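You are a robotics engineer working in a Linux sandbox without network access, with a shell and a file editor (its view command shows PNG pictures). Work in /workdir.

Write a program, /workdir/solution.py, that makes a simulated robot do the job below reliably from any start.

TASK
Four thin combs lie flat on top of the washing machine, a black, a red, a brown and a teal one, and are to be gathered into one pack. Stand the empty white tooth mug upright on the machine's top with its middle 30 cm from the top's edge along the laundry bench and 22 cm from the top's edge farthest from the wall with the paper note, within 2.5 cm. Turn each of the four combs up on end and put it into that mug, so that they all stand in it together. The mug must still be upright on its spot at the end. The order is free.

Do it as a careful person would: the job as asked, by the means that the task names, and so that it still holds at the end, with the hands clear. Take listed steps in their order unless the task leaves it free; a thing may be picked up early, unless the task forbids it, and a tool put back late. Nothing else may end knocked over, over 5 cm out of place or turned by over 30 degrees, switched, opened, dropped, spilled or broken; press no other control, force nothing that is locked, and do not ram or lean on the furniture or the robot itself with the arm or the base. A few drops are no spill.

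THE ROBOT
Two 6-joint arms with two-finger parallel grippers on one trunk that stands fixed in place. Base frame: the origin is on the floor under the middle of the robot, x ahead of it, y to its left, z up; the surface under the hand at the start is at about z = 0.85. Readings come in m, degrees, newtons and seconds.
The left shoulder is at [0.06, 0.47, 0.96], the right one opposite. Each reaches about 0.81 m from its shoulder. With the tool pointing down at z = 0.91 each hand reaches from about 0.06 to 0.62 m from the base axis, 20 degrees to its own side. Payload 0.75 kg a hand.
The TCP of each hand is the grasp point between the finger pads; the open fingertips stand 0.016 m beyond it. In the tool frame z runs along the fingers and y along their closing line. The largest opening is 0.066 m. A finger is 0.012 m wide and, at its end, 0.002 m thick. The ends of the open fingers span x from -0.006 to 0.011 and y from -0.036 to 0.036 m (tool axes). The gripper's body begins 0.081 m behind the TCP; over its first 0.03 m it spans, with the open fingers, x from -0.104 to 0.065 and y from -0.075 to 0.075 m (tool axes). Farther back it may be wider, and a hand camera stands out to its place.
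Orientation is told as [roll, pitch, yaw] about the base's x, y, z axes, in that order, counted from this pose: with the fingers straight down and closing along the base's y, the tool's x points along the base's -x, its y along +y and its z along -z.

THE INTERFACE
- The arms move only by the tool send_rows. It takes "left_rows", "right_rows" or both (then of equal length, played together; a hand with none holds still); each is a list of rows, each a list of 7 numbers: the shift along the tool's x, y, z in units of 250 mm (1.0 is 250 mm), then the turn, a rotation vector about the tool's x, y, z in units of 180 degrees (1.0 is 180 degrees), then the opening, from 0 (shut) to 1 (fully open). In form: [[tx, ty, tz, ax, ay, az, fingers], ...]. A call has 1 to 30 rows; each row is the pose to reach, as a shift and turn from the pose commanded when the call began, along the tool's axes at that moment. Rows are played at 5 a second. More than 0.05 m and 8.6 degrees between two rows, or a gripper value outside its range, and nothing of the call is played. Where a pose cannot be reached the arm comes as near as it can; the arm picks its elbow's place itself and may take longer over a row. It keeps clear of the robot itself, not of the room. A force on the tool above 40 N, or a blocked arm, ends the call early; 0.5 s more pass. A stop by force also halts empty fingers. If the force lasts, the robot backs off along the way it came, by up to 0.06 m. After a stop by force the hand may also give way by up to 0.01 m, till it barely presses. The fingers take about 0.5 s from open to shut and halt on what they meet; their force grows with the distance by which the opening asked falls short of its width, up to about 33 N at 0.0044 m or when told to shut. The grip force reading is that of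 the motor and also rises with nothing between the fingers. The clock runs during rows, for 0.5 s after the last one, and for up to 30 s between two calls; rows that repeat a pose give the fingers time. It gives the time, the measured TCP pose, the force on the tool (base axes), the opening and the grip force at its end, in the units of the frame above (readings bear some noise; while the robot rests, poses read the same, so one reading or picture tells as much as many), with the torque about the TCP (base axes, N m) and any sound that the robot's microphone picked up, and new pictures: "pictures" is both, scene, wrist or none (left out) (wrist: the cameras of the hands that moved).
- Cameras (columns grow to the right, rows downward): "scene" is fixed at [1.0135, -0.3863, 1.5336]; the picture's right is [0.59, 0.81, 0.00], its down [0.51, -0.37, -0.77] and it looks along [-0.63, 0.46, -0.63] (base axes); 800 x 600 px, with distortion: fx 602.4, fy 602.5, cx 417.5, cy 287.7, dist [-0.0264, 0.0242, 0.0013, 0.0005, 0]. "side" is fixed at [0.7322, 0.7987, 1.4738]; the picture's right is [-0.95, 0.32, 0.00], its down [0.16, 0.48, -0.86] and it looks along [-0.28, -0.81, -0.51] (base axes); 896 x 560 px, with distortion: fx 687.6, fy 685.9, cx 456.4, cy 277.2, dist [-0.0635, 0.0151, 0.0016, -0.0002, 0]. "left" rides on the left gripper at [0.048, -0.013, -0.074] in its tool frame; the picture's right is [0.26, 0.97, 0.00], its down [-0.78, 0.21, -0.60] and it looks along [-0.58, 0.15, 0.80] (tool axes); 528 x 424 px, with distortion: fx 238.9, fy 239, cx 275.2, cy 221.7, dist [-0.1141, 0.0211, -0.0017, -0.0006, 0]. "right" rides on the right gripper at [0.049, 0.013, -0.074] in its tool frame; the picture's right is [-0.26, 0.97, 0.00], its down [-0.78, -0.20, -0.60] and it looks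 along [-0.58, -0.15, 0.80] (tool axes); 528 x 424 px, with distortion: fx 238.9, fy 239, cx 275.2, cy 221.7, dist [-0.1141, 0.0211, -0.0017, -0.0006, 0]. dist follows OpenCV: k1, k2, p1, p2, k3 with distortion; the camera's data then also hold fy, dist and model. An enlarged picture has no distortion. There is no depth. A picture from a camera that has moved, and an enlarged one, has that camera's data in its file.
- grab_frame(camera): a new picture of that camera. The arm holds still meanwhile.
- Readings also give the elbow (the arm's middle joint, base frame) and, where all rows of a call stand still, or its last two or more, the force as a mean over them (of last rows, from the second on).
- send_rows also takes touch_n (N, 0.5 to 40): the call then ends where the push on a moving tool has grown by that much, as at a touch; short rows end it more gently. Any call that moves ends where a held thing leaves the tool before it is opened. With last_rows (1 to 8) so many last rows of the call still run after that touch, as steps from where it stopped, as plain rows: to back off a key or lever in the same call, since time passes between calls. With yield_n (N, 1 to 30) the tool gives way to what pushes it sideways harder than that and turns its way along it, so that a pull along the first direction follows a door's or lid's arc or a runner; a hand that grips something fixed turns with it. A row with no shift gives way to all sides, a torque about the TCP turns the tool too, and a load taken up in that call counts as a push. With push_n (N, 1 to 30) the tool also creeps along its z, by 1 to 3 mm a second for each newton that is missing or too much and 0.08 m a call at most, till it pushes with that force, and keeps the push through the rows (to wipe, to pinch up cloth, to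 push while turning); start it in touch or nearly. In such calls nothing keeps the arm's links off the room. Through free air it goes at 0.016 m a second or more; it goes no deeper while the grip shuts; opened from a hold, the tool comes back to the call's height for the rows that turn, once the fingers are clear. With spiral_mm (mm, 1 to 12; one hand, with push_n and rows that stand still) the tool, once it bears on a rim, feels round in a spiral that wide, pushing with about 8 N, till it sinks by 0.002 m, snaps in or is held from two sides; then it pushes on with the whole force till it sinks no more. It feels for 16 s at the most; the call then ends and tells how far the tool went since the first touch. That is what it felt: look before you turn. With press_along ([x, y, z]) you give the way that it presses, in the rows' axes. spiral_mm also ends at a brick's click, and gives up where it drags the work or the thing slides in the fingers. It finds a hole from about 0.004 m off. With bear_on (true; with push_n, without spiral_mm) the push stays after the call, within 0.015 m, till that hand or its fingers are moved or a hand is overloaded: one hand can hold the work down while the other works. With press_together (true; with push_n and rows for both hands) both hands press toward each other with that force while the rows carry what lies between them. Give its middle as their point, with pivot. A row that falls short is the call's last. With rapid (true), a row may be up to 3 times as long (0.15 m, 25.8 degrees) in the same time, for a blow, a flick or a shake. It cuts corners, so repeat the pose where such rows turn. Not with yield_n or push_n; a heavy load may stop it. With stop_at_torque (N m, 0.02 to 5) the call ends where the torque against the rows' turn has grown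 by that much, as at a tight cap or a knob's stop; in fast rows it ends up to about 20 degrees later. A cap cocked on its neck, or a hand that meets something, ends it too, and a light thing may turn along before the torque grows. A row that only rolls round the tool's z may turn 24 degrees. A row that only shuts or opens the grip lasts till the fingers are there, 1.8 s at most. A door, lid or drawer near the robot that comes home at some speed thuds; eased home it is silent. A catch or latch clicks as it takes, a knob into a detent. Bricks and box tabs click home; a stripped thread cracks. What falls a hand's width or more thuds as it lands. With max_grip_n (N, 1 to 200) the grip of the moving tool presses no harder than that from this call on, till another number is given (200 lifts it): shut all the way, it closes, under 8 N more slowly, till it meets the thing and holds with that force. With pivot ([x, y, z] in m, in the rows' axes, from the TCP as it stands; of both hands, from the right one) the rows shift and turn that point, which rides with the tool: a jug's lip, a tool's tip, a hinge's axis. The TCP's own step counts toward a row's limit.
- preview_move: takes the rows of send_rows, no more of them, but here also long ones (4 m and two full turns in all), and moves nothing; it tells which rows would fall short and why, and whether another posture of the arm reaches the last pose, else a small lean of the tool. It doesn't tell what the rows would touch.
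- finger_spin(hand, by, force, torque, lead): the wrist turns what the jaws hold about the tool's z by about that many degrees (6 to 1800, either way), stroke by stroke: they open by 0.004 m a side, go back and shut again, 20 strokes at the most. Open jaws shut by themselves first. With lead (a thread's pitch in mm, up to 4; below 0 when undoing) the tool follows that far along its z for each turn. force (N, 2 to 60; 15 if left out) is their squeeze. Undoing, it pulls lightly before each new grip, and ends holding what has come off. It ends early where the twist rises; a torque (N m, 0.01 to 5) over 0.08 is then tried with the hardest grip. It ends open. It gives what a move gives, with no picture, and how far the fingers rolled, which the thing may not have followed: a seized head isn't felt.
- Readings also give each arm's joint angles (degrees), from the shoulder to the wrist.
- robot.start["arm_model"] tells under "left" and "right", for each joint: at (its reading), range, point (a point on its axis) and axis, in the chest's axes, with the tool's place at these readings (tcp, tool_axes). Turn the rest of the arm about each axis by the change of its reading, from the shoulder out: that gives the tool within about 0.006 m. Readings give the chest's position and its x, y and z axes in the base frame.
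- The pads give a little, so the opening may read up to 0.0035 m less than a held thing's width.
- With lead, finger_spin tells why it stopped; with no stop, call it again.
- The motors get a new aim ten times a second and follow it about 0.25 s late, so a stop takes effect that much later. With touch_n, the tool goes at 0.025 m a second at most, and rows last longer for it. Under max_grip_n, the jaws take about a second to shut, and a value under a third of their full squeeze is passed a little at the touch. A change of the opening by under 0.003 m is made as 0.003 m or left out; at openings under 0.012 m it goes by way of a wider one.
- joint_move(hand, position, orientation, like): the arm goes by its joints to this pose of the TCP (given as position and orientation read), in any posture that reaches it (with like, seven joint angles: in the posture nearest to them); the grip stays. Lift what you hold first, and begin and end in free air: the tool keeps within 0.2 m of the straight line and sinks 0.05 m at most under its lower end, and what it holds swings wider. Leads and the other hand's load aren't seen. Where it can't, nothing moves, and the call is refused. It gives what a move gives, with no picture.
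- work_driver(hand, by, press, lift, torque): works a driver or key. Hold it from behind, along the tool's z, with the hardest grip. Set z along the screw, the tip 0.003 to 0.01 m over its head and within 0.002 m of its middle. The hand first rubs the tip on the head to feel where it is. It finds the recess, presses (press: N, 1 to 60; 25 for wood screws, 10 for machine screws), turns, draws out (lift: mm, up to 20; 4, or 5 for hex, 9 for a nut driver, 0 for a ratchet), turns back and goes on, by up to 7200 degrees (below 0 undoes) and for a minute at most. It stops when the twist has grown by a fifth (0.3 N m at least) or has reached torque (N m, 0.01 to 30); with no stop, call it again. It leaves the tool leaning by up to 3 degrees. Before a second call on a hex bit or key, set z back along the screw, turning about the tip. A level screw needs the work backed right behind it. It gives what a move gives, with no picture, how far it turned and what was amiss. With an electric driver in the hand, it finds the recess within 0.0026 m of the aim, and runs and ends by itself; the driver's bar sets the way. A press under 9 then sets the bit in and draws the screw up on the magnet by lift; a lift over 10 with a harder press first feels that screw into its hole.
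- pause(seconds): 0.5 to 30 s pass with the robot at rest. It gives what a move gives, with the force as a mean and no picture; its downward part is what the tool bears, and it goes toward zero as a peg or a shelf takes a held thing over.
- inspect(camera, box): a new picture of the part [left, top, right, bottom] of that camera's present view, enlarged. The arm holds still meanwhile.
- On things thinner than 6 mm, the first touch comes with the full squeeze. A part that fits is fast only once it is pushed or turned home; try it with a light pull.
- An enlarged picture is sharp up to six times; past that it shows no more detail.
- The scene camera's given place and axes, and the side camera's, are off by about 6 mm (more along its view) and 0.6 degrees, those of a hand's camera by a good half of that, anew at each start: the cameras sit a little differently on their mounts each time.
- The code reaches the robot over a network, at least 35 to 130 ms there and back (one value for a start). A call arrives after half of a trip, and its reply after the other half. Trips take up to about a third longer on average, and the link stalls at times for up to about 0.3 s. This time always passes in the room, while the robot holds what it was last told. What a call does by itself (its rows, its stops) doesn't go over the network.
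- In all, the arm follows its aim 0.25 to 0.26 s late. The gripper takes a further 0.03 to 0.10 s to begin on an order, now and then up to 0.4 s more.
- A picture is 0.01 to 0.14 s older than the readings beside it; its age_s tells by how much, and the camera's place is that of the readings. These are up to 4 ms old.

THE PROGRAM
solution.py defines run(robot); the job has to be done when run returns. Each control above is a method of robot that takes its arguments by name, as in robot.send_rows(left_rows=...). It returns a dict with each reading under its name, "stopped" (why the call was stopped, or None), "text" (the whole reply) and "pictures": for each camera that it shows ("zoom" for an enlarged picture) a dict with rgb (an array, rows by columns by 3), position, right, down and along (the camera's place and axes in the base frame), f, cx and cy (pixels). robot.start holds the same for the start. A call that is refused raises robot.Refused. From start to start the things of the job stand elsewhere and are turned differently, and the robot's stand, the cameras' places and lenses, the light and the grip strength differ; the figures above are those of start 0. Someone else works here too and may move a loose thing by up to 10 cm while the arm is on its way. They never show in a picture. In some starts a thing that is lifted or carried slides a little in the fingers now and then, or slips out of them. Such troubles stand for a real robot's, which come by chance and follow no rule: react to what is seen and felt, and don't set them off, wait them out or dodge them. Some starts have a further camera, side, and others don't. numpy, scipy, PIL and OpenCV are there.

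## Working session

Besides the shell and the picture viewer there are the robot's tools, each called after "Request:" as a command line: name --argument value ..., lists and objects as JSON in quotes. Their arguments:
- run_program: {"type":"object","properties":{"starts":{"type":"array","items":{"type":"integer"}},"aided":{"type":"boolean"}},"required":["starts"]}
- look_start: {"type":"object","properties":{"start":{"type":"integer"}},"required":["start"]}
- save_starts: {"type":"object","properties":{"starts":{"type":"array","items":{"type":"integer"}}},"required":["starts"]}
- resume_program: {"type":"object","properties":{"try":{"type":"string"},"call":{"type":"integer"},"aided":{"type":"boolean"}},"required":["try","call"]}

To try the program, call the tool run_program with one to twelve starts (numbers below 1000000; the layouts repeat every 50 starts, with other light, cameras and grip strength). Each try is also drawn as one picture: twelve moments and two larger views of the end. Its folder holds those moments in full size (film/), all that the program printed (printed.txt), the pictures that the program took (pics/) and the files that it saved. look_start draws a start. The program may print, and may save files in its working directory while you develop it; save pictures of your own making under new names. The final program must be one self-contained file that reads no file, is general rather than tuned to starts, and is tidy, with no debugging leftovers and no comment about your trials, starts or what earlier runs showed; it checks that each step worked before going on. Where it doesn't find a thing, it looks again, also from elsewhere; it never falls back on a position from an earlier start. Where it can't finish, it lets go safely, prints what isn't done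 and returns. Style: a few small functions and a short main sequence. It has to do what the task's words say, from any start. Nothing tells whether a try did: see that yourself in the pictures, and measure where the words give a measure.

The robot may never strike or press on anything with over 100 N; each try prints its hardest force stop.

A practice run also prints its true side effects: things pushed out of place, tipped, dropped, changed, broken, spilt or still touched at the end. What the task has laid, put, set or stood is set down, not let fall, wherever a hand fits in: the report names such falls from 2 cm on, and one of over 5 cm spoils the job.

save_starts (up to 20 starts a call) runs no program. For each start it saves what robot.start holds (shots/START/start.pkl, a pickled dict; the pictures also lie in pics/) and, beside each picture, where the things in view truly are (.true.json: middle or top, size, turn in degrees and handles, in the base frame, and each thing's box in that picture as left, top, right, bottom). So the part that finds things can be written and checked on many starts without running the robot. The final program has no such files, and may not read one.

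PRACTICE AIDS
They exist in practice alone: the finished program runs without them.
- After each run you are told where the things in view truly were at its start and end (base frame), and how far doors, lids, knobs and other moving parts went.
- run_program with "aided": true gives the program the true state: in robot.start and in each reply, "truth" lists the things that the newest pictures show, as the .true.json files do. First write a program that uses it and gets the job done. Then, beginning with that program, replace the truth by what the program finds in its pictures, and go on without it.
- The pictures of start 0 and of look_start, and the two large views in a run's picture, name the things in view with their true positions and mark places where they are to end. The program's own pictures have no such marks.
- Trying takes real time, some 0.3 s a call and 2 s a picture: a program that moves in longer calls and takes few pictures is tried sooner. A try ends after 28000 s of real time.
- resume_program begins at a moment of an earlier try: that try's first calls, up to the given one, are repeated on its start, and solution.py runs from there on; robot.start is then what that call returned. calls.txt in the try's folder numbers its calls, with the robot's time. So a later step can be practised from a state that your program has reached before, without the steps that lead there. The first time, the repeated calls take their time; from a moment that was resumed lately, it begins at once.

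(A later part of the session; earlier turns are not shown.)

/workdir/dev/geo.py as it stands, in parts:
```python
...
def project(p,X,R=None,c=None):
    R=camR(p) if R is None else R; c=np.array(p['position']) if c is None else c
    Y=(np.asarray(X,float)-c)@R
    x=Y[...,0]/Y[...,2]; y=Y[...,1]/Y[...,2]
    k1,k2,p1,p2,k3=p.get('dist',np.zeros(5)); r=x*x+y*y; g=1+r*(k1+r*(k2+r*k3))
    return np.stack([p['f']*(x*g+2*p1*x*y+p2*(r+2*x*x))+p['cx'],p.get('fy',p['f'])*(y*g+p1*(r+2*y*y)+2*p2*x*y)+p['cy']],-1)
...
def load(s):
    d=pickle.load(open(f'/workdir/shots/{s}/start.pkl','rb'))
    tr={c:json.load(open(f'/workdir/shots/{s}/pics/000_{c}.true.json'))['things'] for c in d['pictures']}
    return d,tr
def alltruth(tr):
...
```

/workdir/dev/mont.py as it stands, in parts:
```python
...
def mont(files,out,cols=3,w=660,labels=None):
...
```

```bash
cd /workdir; ls; ls dev; cat dev/p_motion.py; cat dev/geo.py
```

```text
dev
pics
runs
shots
solution.py
start0
view
camerr.py
e1.py
e2.py
e3.py
exp_base.py
exp_util.py
geo.py
kin.py
mont.py
p_motion.py
stats.py
summ.py
import numpy as np
import cv2
from scipy.optimize import least_squares
from scipy.spatial.transform import Rotation

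UP = np.array([0.0, 0.0, 1.0])
TOOL_DOWN = np.diag([-1.0, 1.0, -1.0])
TOOL_AHEAD = np.array([[0.0, 0.0, 1.0], [0.0, 1.0, 0.0], [-1.0, 0.0, 0.0]])
MAX_OPENING = 0.066


def euler(axes, *angles):
    return Rotation.from_euler(axes, angles if len(angles) > 1 else angles[0], degrees=True).as_matrix()


def turned(rotvec):
    return cv2.Rodrigues(np.asarray(rotvec, float))[0]


def rotvec(matrix):
    return Rotation.from_matrix(matrix).as_rotvec()


def along(heading):
    return np.array([np.cos(np.radians(heading)), np.sin(np.radians(heading)), 0.0])


def tool_axes(heading, tilt, rolled=False):
    """Fingers swung from straight down by tilt toward heading; rolled puts the camera on top."""
    return euler("ZY", heading, -tilt) @ TOOL_DOWN @ euler("z", 180 * rolled)


class Arm:
    """One arm, moved by its joints with their friction lag fed forward."""

    def __init__(self, robot, hand):
        self.robot, self.hand = robot, hand
        self.side = 1 if hand == "left" else -1
        model = robot.start["arm_model"][hand]
        points = np.array(model["point"] + [model["tcp"]])[[1, 3, 5, 7]]
        self.shoulder = points[0] + robot.start["chest position"]
        self.links = np.linalg.norm(np.diff(points, axis=0), axis=1)
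        self.lag = np.outer([-1, 1], [0.1, 0.7, 0.7, 0.6, 0.4, 0.5])
        self.opening = MAX_OPENING
        self.read(robot.start)
        self.command = self.p, self.R

    def read(self, reply):
        self.p = np.array(reply[self.hand + "_position"])
        self.R = euler("xyz", *reply[self.hand + "_orientation"]) @ TOOL_DOWN
        self.width = reply[self.hand + "_gripper_width"]
        self.q = self.joints(self.p, self.R)
        self.reply = reply

    def joints(self, p, R):
        """Azimuth, upper arm's elevation, elbow's bend and the three wrist angles."""
        upper, fore, hand = self.links
        wrist = p - hand * R[:, 2] - self.shoulder
        far = min(np.linalg.norm(wrist), upper + fore - 1e-4)
        azimuth = np.degrees(np.arctan2(wrist[1], wrist[0]))
        rise = np.degrees(np.arctan2(wrist[2], np.hypot(*wrist[:2]))
                          + np.arccos((far ** 2 + upper ** 2 - fore ** 2) / (2 * far * upper)))
        bend = np.degrees(np.arccos((far ** 2 - upper ** 2 - fore ** 2) / (2 * upper * fore)))
        rest = euler("ZY", azimuth, bend - rise).T @ R @ TOOL_AHEAD.T
        return np.r_[azimuth, rise, bend, Rotation.from_matrix(rest).as_euler("XYX", degrees=True)]

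    def pose(self, q):
        upper, fore = euler("ZY", q[0], -q[1]), euler("ZY", q[0], q[2] - q[1])
        R = fore @ euler("XYX", *q[3:]) @ TOOL_AHEAD
        return self.shoulder + np.c_[upper[:, 0], fore[:, 0], R[:, 2]] @ self.links, R

    def slack(self, p, R):
        """Degrees that the pose lies inside the joints' comfortable range."""
        q = self.joints(p, R)
        return min(q[2] - 16, 140 - q[2], 130 - abs(q[3]), q[4] - 8, 122 - q[4], 172 - abs(q[5]))

    def play(self, poses, opening, look):
        p0, R0 = self.command
        rows = [[*map(float, R0.T @ (p - p0) / 0.25), *map(float, rotvec(R0.T @ R) / np.pi),
                 float(opening / MAX_OPENING)] for p, R in poses]
        reply = self.robot.send_rows(**{self.hand + "_rows": rows}, pictures="wrist" if look else "none")
        self.read(reply)
        self.opening, self.command = opening, poses[-1]
        astray = (np.linalg.norm(self.p - self.command[0]) > 0.04
                  or np.linalg.norm(rotvec(self.R.T @ self.command[1])) > 0.12)
        if reply["stopped"] or astray:
            self.command = self.p, self.R
            return False
        return True

    def move(self, p, R, step=0.03, opening=None, look=False, free=True):
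        """Go to a pose; False if the arm was stopped. With free, nothing is met on the way."""
        opening = self.opening if opening is None else opening
        start, goal = self.q, self.joints(p, R)
        way = (goal > start).astype(int)
        lag = np.where(abs(goal - start) > 0.04, self.lag[way, range(6)], self.joints(*self.command) - start)
        fine = [self.pose(start + lag + t * (goal - start)) for t in np.linspace(0, 1, 9)]
        count = max(max(np.linalg.norm(b[0] - a[0]) / step, np.linalg.norm(rotvec(a[1].T @ b[1])) / 0.13)
                    for a, b in zip(fine, fine[1:]))
        poses = [self.pose(start + lag + t * (goal - start)) for t in np.linspace(0, 1, int(8 * count) + 2)]
        for first in range(0, len(poses), 20):
            if not self.play(poses[first:first + 20], opening, look and first + 20 >= len(poses)):
                return False
        if free:
            for j in np.flatnonzero((self.q - start) * (2 * way - 1) > 0.15):
                self.lag[way[j], j] = goal[j] + lag[j] - self.q[j]
        return True

    def grip(self, opening, look=False):
        return self.play([self.command] * 3, opening, look)
import numpy as np, cv2, json, pickle, glob
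from scipy.spatial.transform import Rotation as Rot
from scipy.optimize import least_squares
R0=np.diag([-1.,1,-1])
def camR(p): 
    R=np.array([p['right'],p['down'],p['along']],float).T
    u,_,vt=np.linalg.svd(R); return u@vt
def Kof(p): return np.array([[p['f'],0,p['cx']],[0,p.get('fy',p['f']),p['cy']],[0,0,1.]])
def project(p,X,R=None,c=None):
    R=camR(p) if R is None else R; c=np.array(p['position']) if c is None else c
    Y=(np.asarray(X,float)-c)@R
    x=Y[...,0]/Y[...,2]; y=Y[...,1]/Y[...,2]
    k1,k2,p1,p2,k3=p.get('dist',np.zeros(5)); r=x*x+y*y; g=1+r*(k1+r*(k2+r*k3))
    return np.stack([p['f']*(x*g+2*p1*x*y+p2*(r+2*x*x))+p['cx'],p.get('fy',p['f'])*(y*g+p1*(r+2*y*y)+2*p2*x*y)+p['cy']],-1)
def rays(p,uv,R=None):
    R=camR(p) if R is None else R
    n=cv2.undistortPointsIter(np.asarray(uv,float).reshape(-1,1,2),Kof(p),np.array(p.get('dist',np.zeros(5)),float),None,None,(3,30,1e-9)).reshape(-1,2)
    return np.c_[n,np.ones(len(n))]@R.T
def onplane(p,uv,z,R=None,c=None):
    c=np.array(p['position']) if c is None else c
    d=rays(p,uv,R); return c+d*((z-c[2])/d[:,2])[:,None]
def toolR(o): return Rot.from_euler('xyz',o,degrees=True).as_matrix()@R0
def corners(t):
    c=np.array(t['centre']); s=np.array(t['size'])/2; R=Rot.from_euler('z',t['yaw'],degrees=True).as_matrix()
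    return np.array([c+R@(s*[a,b,d]) for a in(-1,1) for b in(-1,1) for d in(-1,1)])
def load(s):
    d=pickle.load(open(f'/workdir/shots/{s}/start.pkl','rb'))
    tr={c:json.load(open(f'/workdir/shots/{s}/pics/000_{c}.true.json'))['things'] for c in d['pictures']}
    return d,tr
def alltruth(tr):
    th={}
    for l in tr.values():
        for t in l: th[(t['name'],tuple(t.get('centre',t.get('top'))))]=t
    top=[t for t in th.values() if t['name']=='washing machine top'][0]
    cs=sorted([t for t in th.values() if t['name']=='comb'],key=lambda t:t['centre'][1])
    m=[t for t in th.values() if t['name']=='tooth mug'][0]
    return top,cs,m
```

```bash
cd /workdir; cat dev/exp_util.py; cat dev/e3.py; cat dev/mont.py; ls runs
```

```text
import pickle
LOG=[]
_play=Arm.play; _move=Arm.move
def move(self,p,R,tag='',**kw):
    p=np.array(p,float); ok=_move(self,p,R,**kw); r=self.reply; h=self.hand
    print(tag,h[0],'t',r['time_s'],np.round(self.p,3),'e',np.round((self.p-p)*1000,1),np.round(np.degrees(rotvec(self.R@R.T)),1),'Fz',r[h+'_ft_force'][2],'w',self.width,'sl %.0f'%self.slack(p,R),r['stopped'] or '',flush=True)
    LOG.append((tag,h,r)); return ok
Arm.move=move
def save(): pickle.dump(LOG,open('log.pkl','wb'))
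def things(r,name): return [a for a in r['truth'] if a['name']==name]
def near(r,name,p): return min(things(r,name),key=lambda t:np.linalg.norm(np.array(t['centre'])-p))
def brief(t): return (t['centre'],t['yaw'],t['tilt'],t['foot_top_z'])
def pic(A,tag,cam=None):
    r=A.robot.grab_frame(camera=cam or A.hand); LOG.append((tag,A.hand,r)); return r
def zoom(A,tag,cam,box):
    r=A.robot.inspect(camera=cam,box=box); LOG.append((tag,A.hand,r)); return r
def run(robot):
    try: run2(robot)
    finally: save()
def run2(robot):
    LOG.append(('start','',robot.start))
    cs=sorted(things(robot.start,'comb'),key=lambda t:t['centre'][1]); m=things(robot.start,'tooth mug')[0]
    goal=np.array(things(robot.start,'washing machine top')[0]['top'])+[-0.12,-0.11,0]
    L=Arm(robot,'left');Rr=Arm(robot,'right')
    Rr.move([0.27,-0.33,1.13],tool_axes(0,0),tag='park')
    A=L; h=-20; R=tool_axes(h,42)
    for i in range(2):
        M=np.array(m['centre']);M[2]=0.948
        side=along(h+90)*0.030
        G=M+side-UP*0.006-along(h)*0.004
        A.move(G+UP*0.06-along(h)*0.03,R,opening=0.04,tag='mug hover',look=True); m=things(A.reply,'tooth mug')[0]
        if np.linalg.norm(np.array(m['centre'])[:2]-M[:2])<0.003: break
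    A.move(G,R,tag='mug down',step=0.015,look=True)
    A.grip(0); z=A.p[2]
    A.move(A.p+UP*0.02,R,tag='lift',step=0.01)
    T=goal+side-along(h)*0.004;T[2]=z
    A.move(T+UP*0.02,R,tag='carry',step=0.02)
    A.move(T-UP*0.002,R,tag='set',step=0.008,free=False)
    A.grip(0.04)
    A.move(A.p+UP*0.09-along(h)*0.04,R,tag='away',look=True); m=things(A.reply,'tooth mug')[0]; print(brief(m),goal)
    for k,(A,c) in enumerate([(L,cs[2]),(L,cs[3]),(Rr,cs[1]),(Rr,cs[0])]):
        s=A.side
        if k==2: L.move([0.27,0.33,1.13],tool_axes(0,0),tag='park')
        for i in range(2):
            yaw=(c['yaw']+90)%180-90; u=along(yaw)
            R=tool_axes(yaw,30); P=np.array(c['centre'])-0.055*u; P[2]=0.85
            T=P-R[:,2]*0.016+[0,0,0.005]
            A.move(T+UP*0.14,R,tag='high',opening=0.05)
            A.move(T+UP*0.055,R,tag='hover',look=True); c2=near(A.reply,'comb',np.array(c['centre']))
            if c2['centre']==c['centre']: break
            c=c2
        A.move(T+UP*0.02,R,tag='low',look=True)
        for dz in (0,0.003,0.006,0.009,0.012):
            A.move(T-UP*dz,R,step=0.008,tag='down',free=False)
            if A.p[2]-(T[2]-dz)>0.0018: break
        A.grip(0); print('width',A.width,A.reply['stopped'])
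        A.move(A.p+UP*0.04,R,step=0.015,tag='lift',look=True)
        if A.width<0.02: continue
        M=np.array(m['centre'])
        S=np.array([M[0]-0.10,s*0.16,1.08])
        A.move(S,tool_axes(0,30),tag='up')
        A.move(S,tool_axes(0,50,True),tag='roll',look=True)
        R=tool_axes(0,56,True)
        A.move([M[0]-0.09,M[1],1.10],R,tag='view',look=True)
        A.move([M[0]-0.02,M[1],1.11],R,tag='over',look=True); t=near(A.reply,'comb',A.p-UP*0.06); print(brief(t))
        u=along(t['yaw'])*np.cos(np.radians(t['tilt']))
        if u[0]<0: u=-u
        tip=np.array(t['centre'])-UP*0.083-0.083*u*np.sign(A.p[0]+0.012-t['centre'][0])
        print('tip',tip)
        want=np.array([M[0]+0.004-0.005*k,M[1],0.96]); A.move(A.p+want-tip,R,tag='aimed',look=True); print(brief(near(A.reply,'comb',A.p-UP*0.06)))
        p=A.p
        A.move(p-UP*0.05,R,tag='half',step=0.012,look=True); print(brief(near(A.reply,'comb',A.p-UP*0.06)))
        A.move(p-UP*0.098,R,tag='in',step=0.012,look=True); print(brief(near(A.reply,'comb',A.p-UP*0.06)),[brief(t) for t in things(A.reply,'tooth mug')])
        A.grip(0.046)
        A.move(A.p-along(0)*0.05+UP*0.04,R,tag='back',step=0.015,look=True); print([brief(t) for t in things(A.reply,'comb') if t['tilt']>5]); m=things(A.reply,'tooth mug')[0]; print(brief(m))
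        A.move(S,tool_axes(0,50,True),tag='out')
        A.move(S,tool_axes(0,30),tag='unroll')
    pic(A,'end','side'); r=pic(A,'end','scene'); b=things(r,'tooth mug')[0]['box']; cx,cy=(b[0]+b[2])//2,(b[1]+b[3])//2-20
    zoom(A,'end','scene',[cx-90,cy-70,cx+90,cy+70])
import sys,cv2,numpy as np
def mont(files,out,cols=3,w=660,labels=None):
    ims=[]
    for i,f in enumerate(files):
        im=cv2.imread(f) if isinstance(f,str) else f
        if im is None: im=np.zeros((100,100,3),np.uint8)
        im=cv2.resize(im,(w,int(im.shape[0]*w/im.shape[1])),interpolation=cv2.INTER_AREA if im.shape[1]>w else cv2.INTER_CUBIC)
        cv2.putText(im,(labels[i] if labels else (f if isinstance(f,str) else str(i))[-40:]),(5,15),0,0.5,(0,255,255),1)
        ims.append(im)
    h=max(i.shape[0] for i in ims)
    ims=[cv2.copyMakeBorder(i,0,h-i.shape[0],0,0,0) for i in ims]
    while len(ims)%cols: ims.append(np.zeros_like(ims[0]))
    cv2.imwrite(out,np.vstack([np.hstack(ims[i:i+cols]) for i in range(0,len(ims),cols)]))
if __name__=='__main__':
    mont(sys.argv[4:],sys.argv[1],int(sys.argv[2]),int(sys.argv[3]))
002_start1
005_start0
006_start0
007_start0
007_start10
007_start5
```

```bash
cd /workdir; ls runs/007_start5/pics | head -80 | tr '\n' ' '; python3 dev/mont.py view/a.png 3 528 runs/007_start5/pics/0{27,28,30,31,32,34}_left.png runs/007_start5/pics/0{52,53,55}_left.png
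```

```text
000_left.json 000_left.png 000_right.json 000_right.png 000_scene.json 000_scene.png 000_side.json 000_side.png 002_left.json 002_left.png 004_left.json 004_left.png 005_left.json 005_left.png 013_left.json 013_left.png 015_left.json 015_left.png 017_left.json 017_left.png 022_left.json 022_left.png 026_left.json 026_left.png 027_left.json 027_left.png 028_left.json 028_left.png 030_left.json 030_left.png 031_left.json 031_left.png 032_left.json 032_left.png 035_left.json 035_left.png 041_left.json 041_left.png 043_left.json 043_left.png 046_left.json 046_left.png 051_left.json 051_left.png 052_left.json 052_left.png 053_left.json 053_left.png 055_left.json 055_left.png 056_left.json 056_left.png 057_left.json 057_left.png 060_left.json 060_left.png 068_right.json 068_right.png 069_right.json 069_right.png 074_right.json 074_right.png 078_right.json 078_right.png 079_right.json 079_right.png 080_right.json 080_right.png 081_right.json 081_right.png 083_right.json 083_right.png 084_right.json 084_right.png 086_right.json 086_right.png 093_right.json 093_right.png 094_right.json 094_right.png [ WARN:0@0.036] global loadsave.cpp:275 findDecoder imread_('runs/007_start5/pics/034_left.png'): can't open/read file: check file path/integrity
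```

View /workdir/view/a.png

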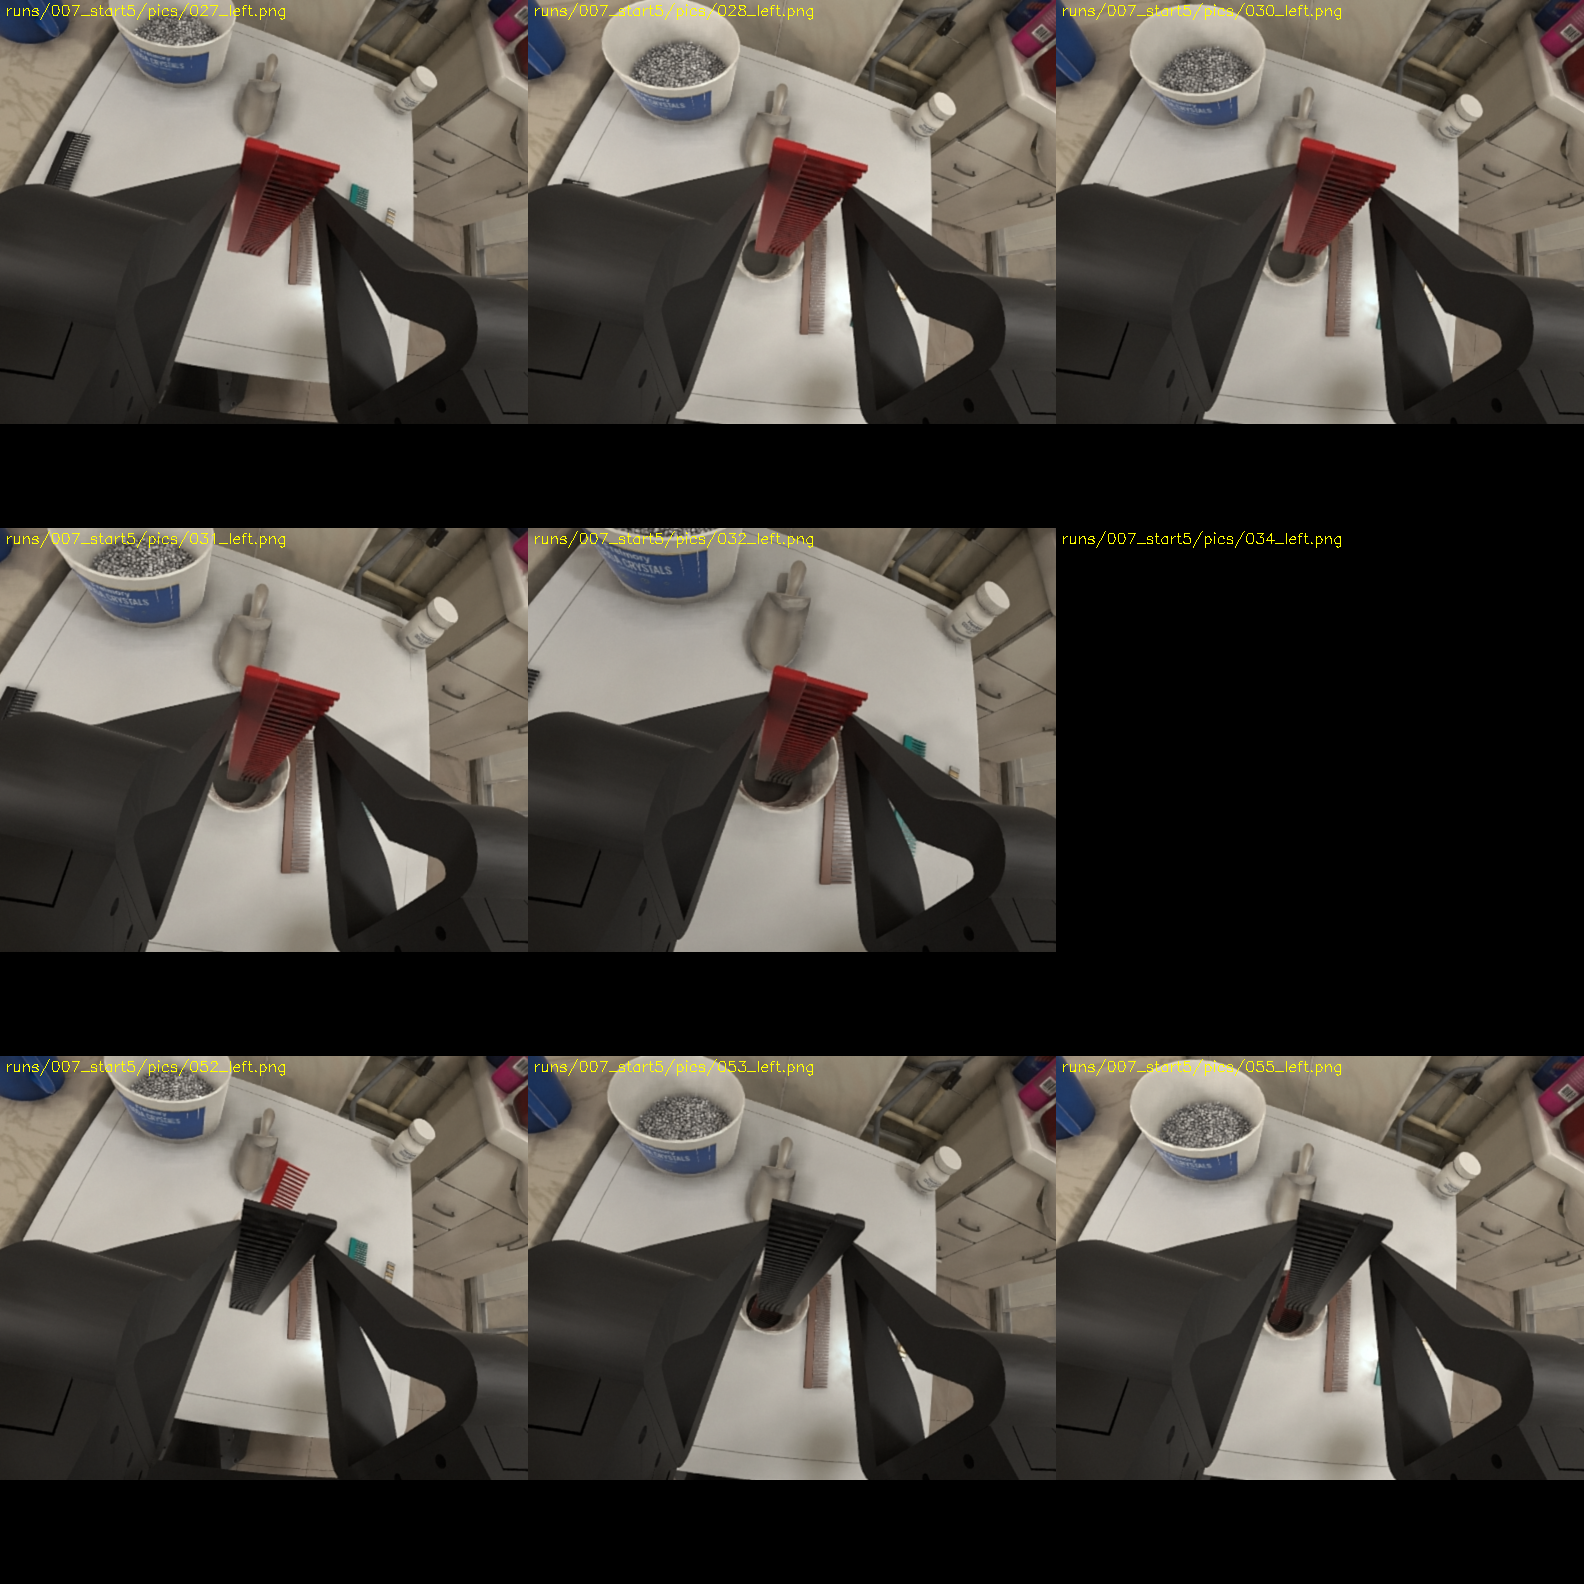

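```bash
cd /workdir; python3 dev/mont.py view/a.png 2 800 shots/0/pics/000_{scene,side}.png shots/13/pics/000_{scene,side}.png shots/22/pics/000_{scene,side}.png
```

```text
(no output)
```

View /workdir/view/a.png

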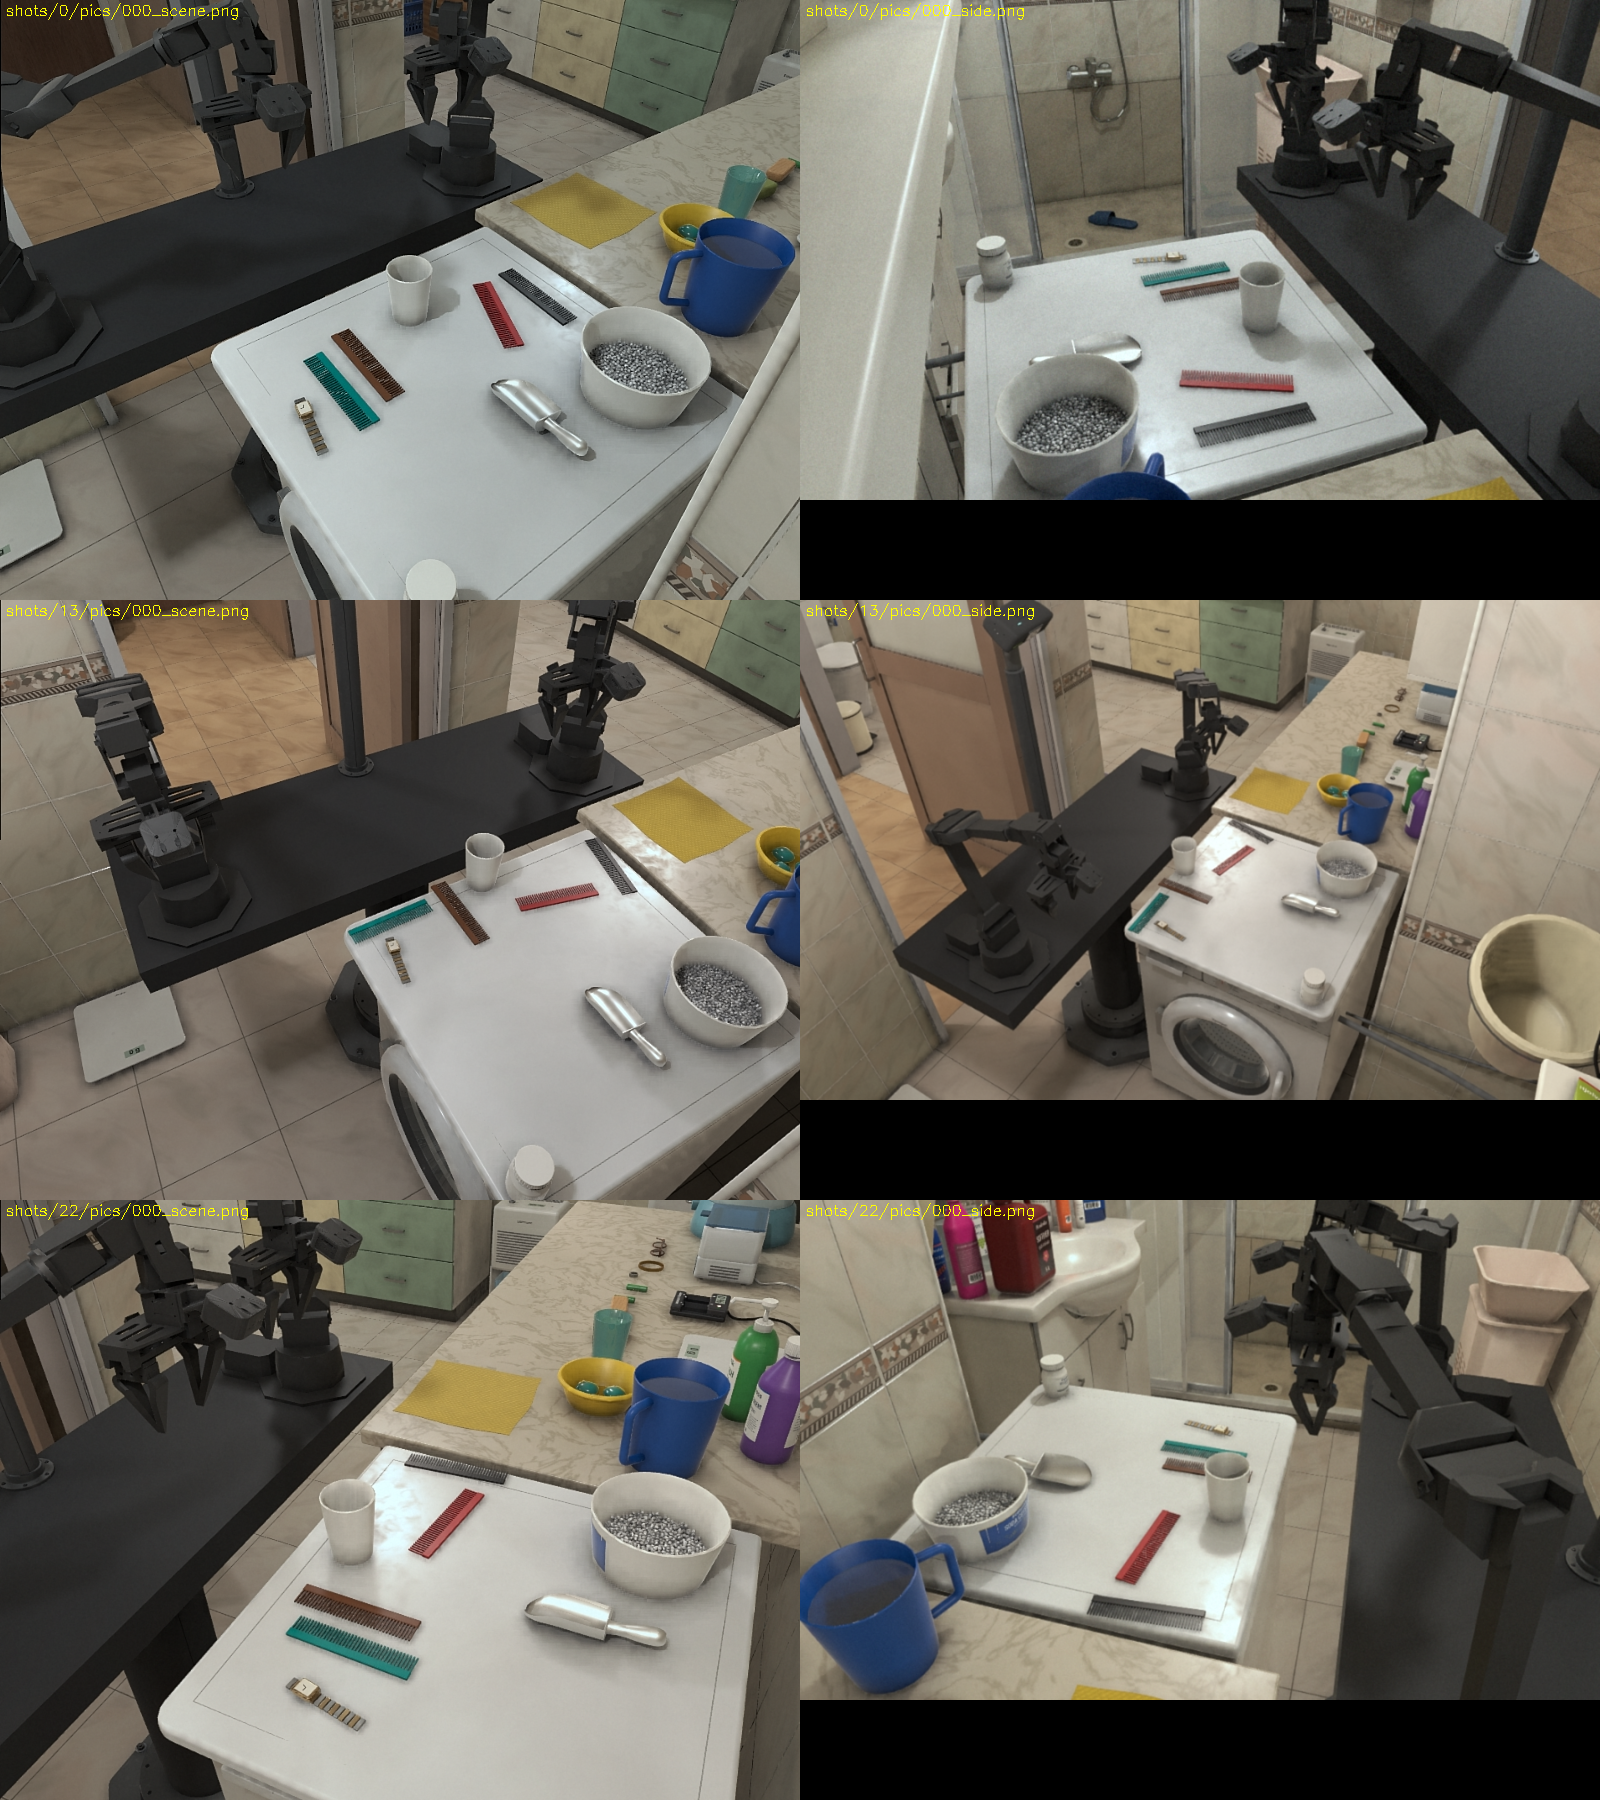

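```bash
cd /workdir; ls runs/005_start0/pics/*.png | xargs -n1 basename | tr '\n' ' '; cat dev/camerr.py; python3 dev/mont.py view/a.png 3 528 runs/007_start5/pics/0{15,17,22,41,43,46}_left.png runs/007_start5/pics/0{68,69,93}_right.png
```

```text
000_left.png 000_right.png 000_scene.png 000_side.png 001_left.png 001_scene.png 002_left.png 003_left.png 003_scene.png 004_left.png 005_left.png 006_left.png 007_left.png 008_left.png 010_left.png 010_scene.png 011_left.png 011_scene.png 012_left.png 012_scene.png 013_left.png 013_scene.png 014_left.png 014_scene.png 015_side.png 016_zoom.png from geo import *
for s in range(25):
    d,tr=load(s)
    out=f'{s:2d} '
    for cam in ['scene','side','left','right']:
        p=d['pictures'][cam]; e=[]
        for t in tr[cam]:
            if t['name']=='comb' and 'box' in t:
                uv=project(p,corners(t)); b=np.r_[uv.min(0),uv.max(0)]
                dd=np.array(t['box'])-b
                if abs((dd[2]-dd[0]))<6 and abs(dd[3]-dd[1])<6: e.append([(dd[0]+dd[2])/2,(dd[1]+dd[3])/2])
        out+=f' {cam} {len(e)} '+(str(np.round(np.degrees(np.mean(e,0)/p['f']),1)) if e else '-').ljust(12)
    print(out)
d,tr=load(0)
for h in('left','right'):
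    R=toolR(d[h+'_orientation']); p=d['pictures'][h]
    print(np.round(R.T@(p['position']-np.array(d[h+'_position'])),4)); print(np.round(R.T@camR(p),3)); print(np.round(R,4), d['arm_model'][h]['tool_axes'])
for s in range(5):
    d,tr=load(s)
    for h in('left','right'):
        R=toolR(d[h+'_orientation']); p=d['pictures'][h]
        print(s,h,np.round(R.T@(p['position']-np.array(d[h+'_position'])),4),np.round((R.T@camR(p))[:,2],3),p['f'],p['cx'],p['cy'],p['dist'])
```

View /workdir/view/a.png

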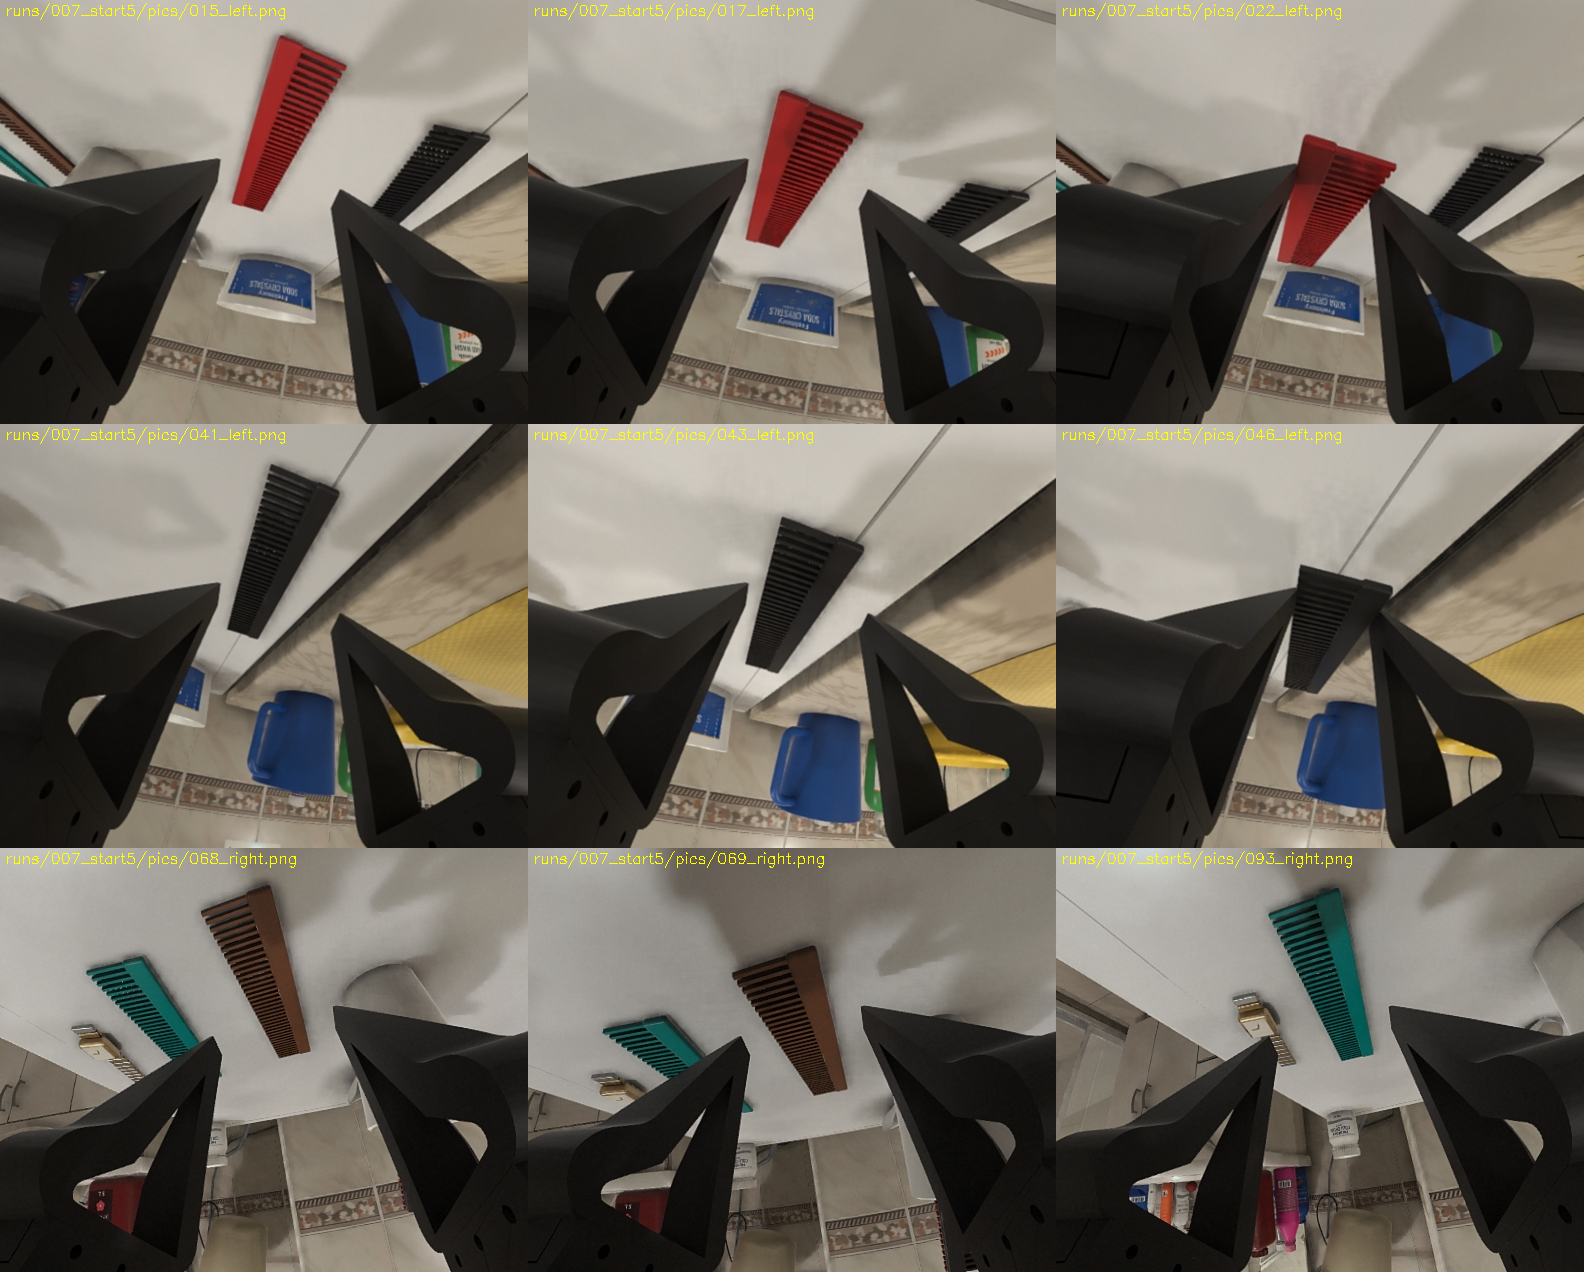

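```bash
cd /workdir/dev; cat > rect.py <<'E'
from geo import *; from mont import mont
import sys
ims=[];lab=[]
for s in map(int,sys.argv[1:]):
    d,tr=load(s); top,cs,m=alltruth(tr); T=np.array(top['top'])
    for cam in('scene','side'):
        p=d['pictures'][cam]
        xs=np.arange(-0.42,0.34,0.002)+T[0]; ys=np.arange(-0.49,0.27,0.002)+T[1]
        X=np.stack(np.meshgrid(xs,ys,[0.85],indexing='ij'),-1)[:,:,0]
        uv=project(p,X).astype(np.float32)
        im=cv2.remap(p['rgb'][...,::-1].copy(),uv[...,0],uv[...,1],cv2.INTER_LINEAR)
        for a in (40,340):
            for b in (40,190,340):
                cv2.circle(im,(a,b),2,(0,0,255),-1); cv2.circle(im,(b,a),2,(0,0,255),-1)
        ims.append(im[::-1,::-1].copy()); lab.append(f"{s} {cam} {np.round(p['position'],2)}")
mont(ims,'../view/a.png',4,456,lab)
E
python3 rect.py 0 1 2 3 4 5 6 7
```

```text
(no output)
```

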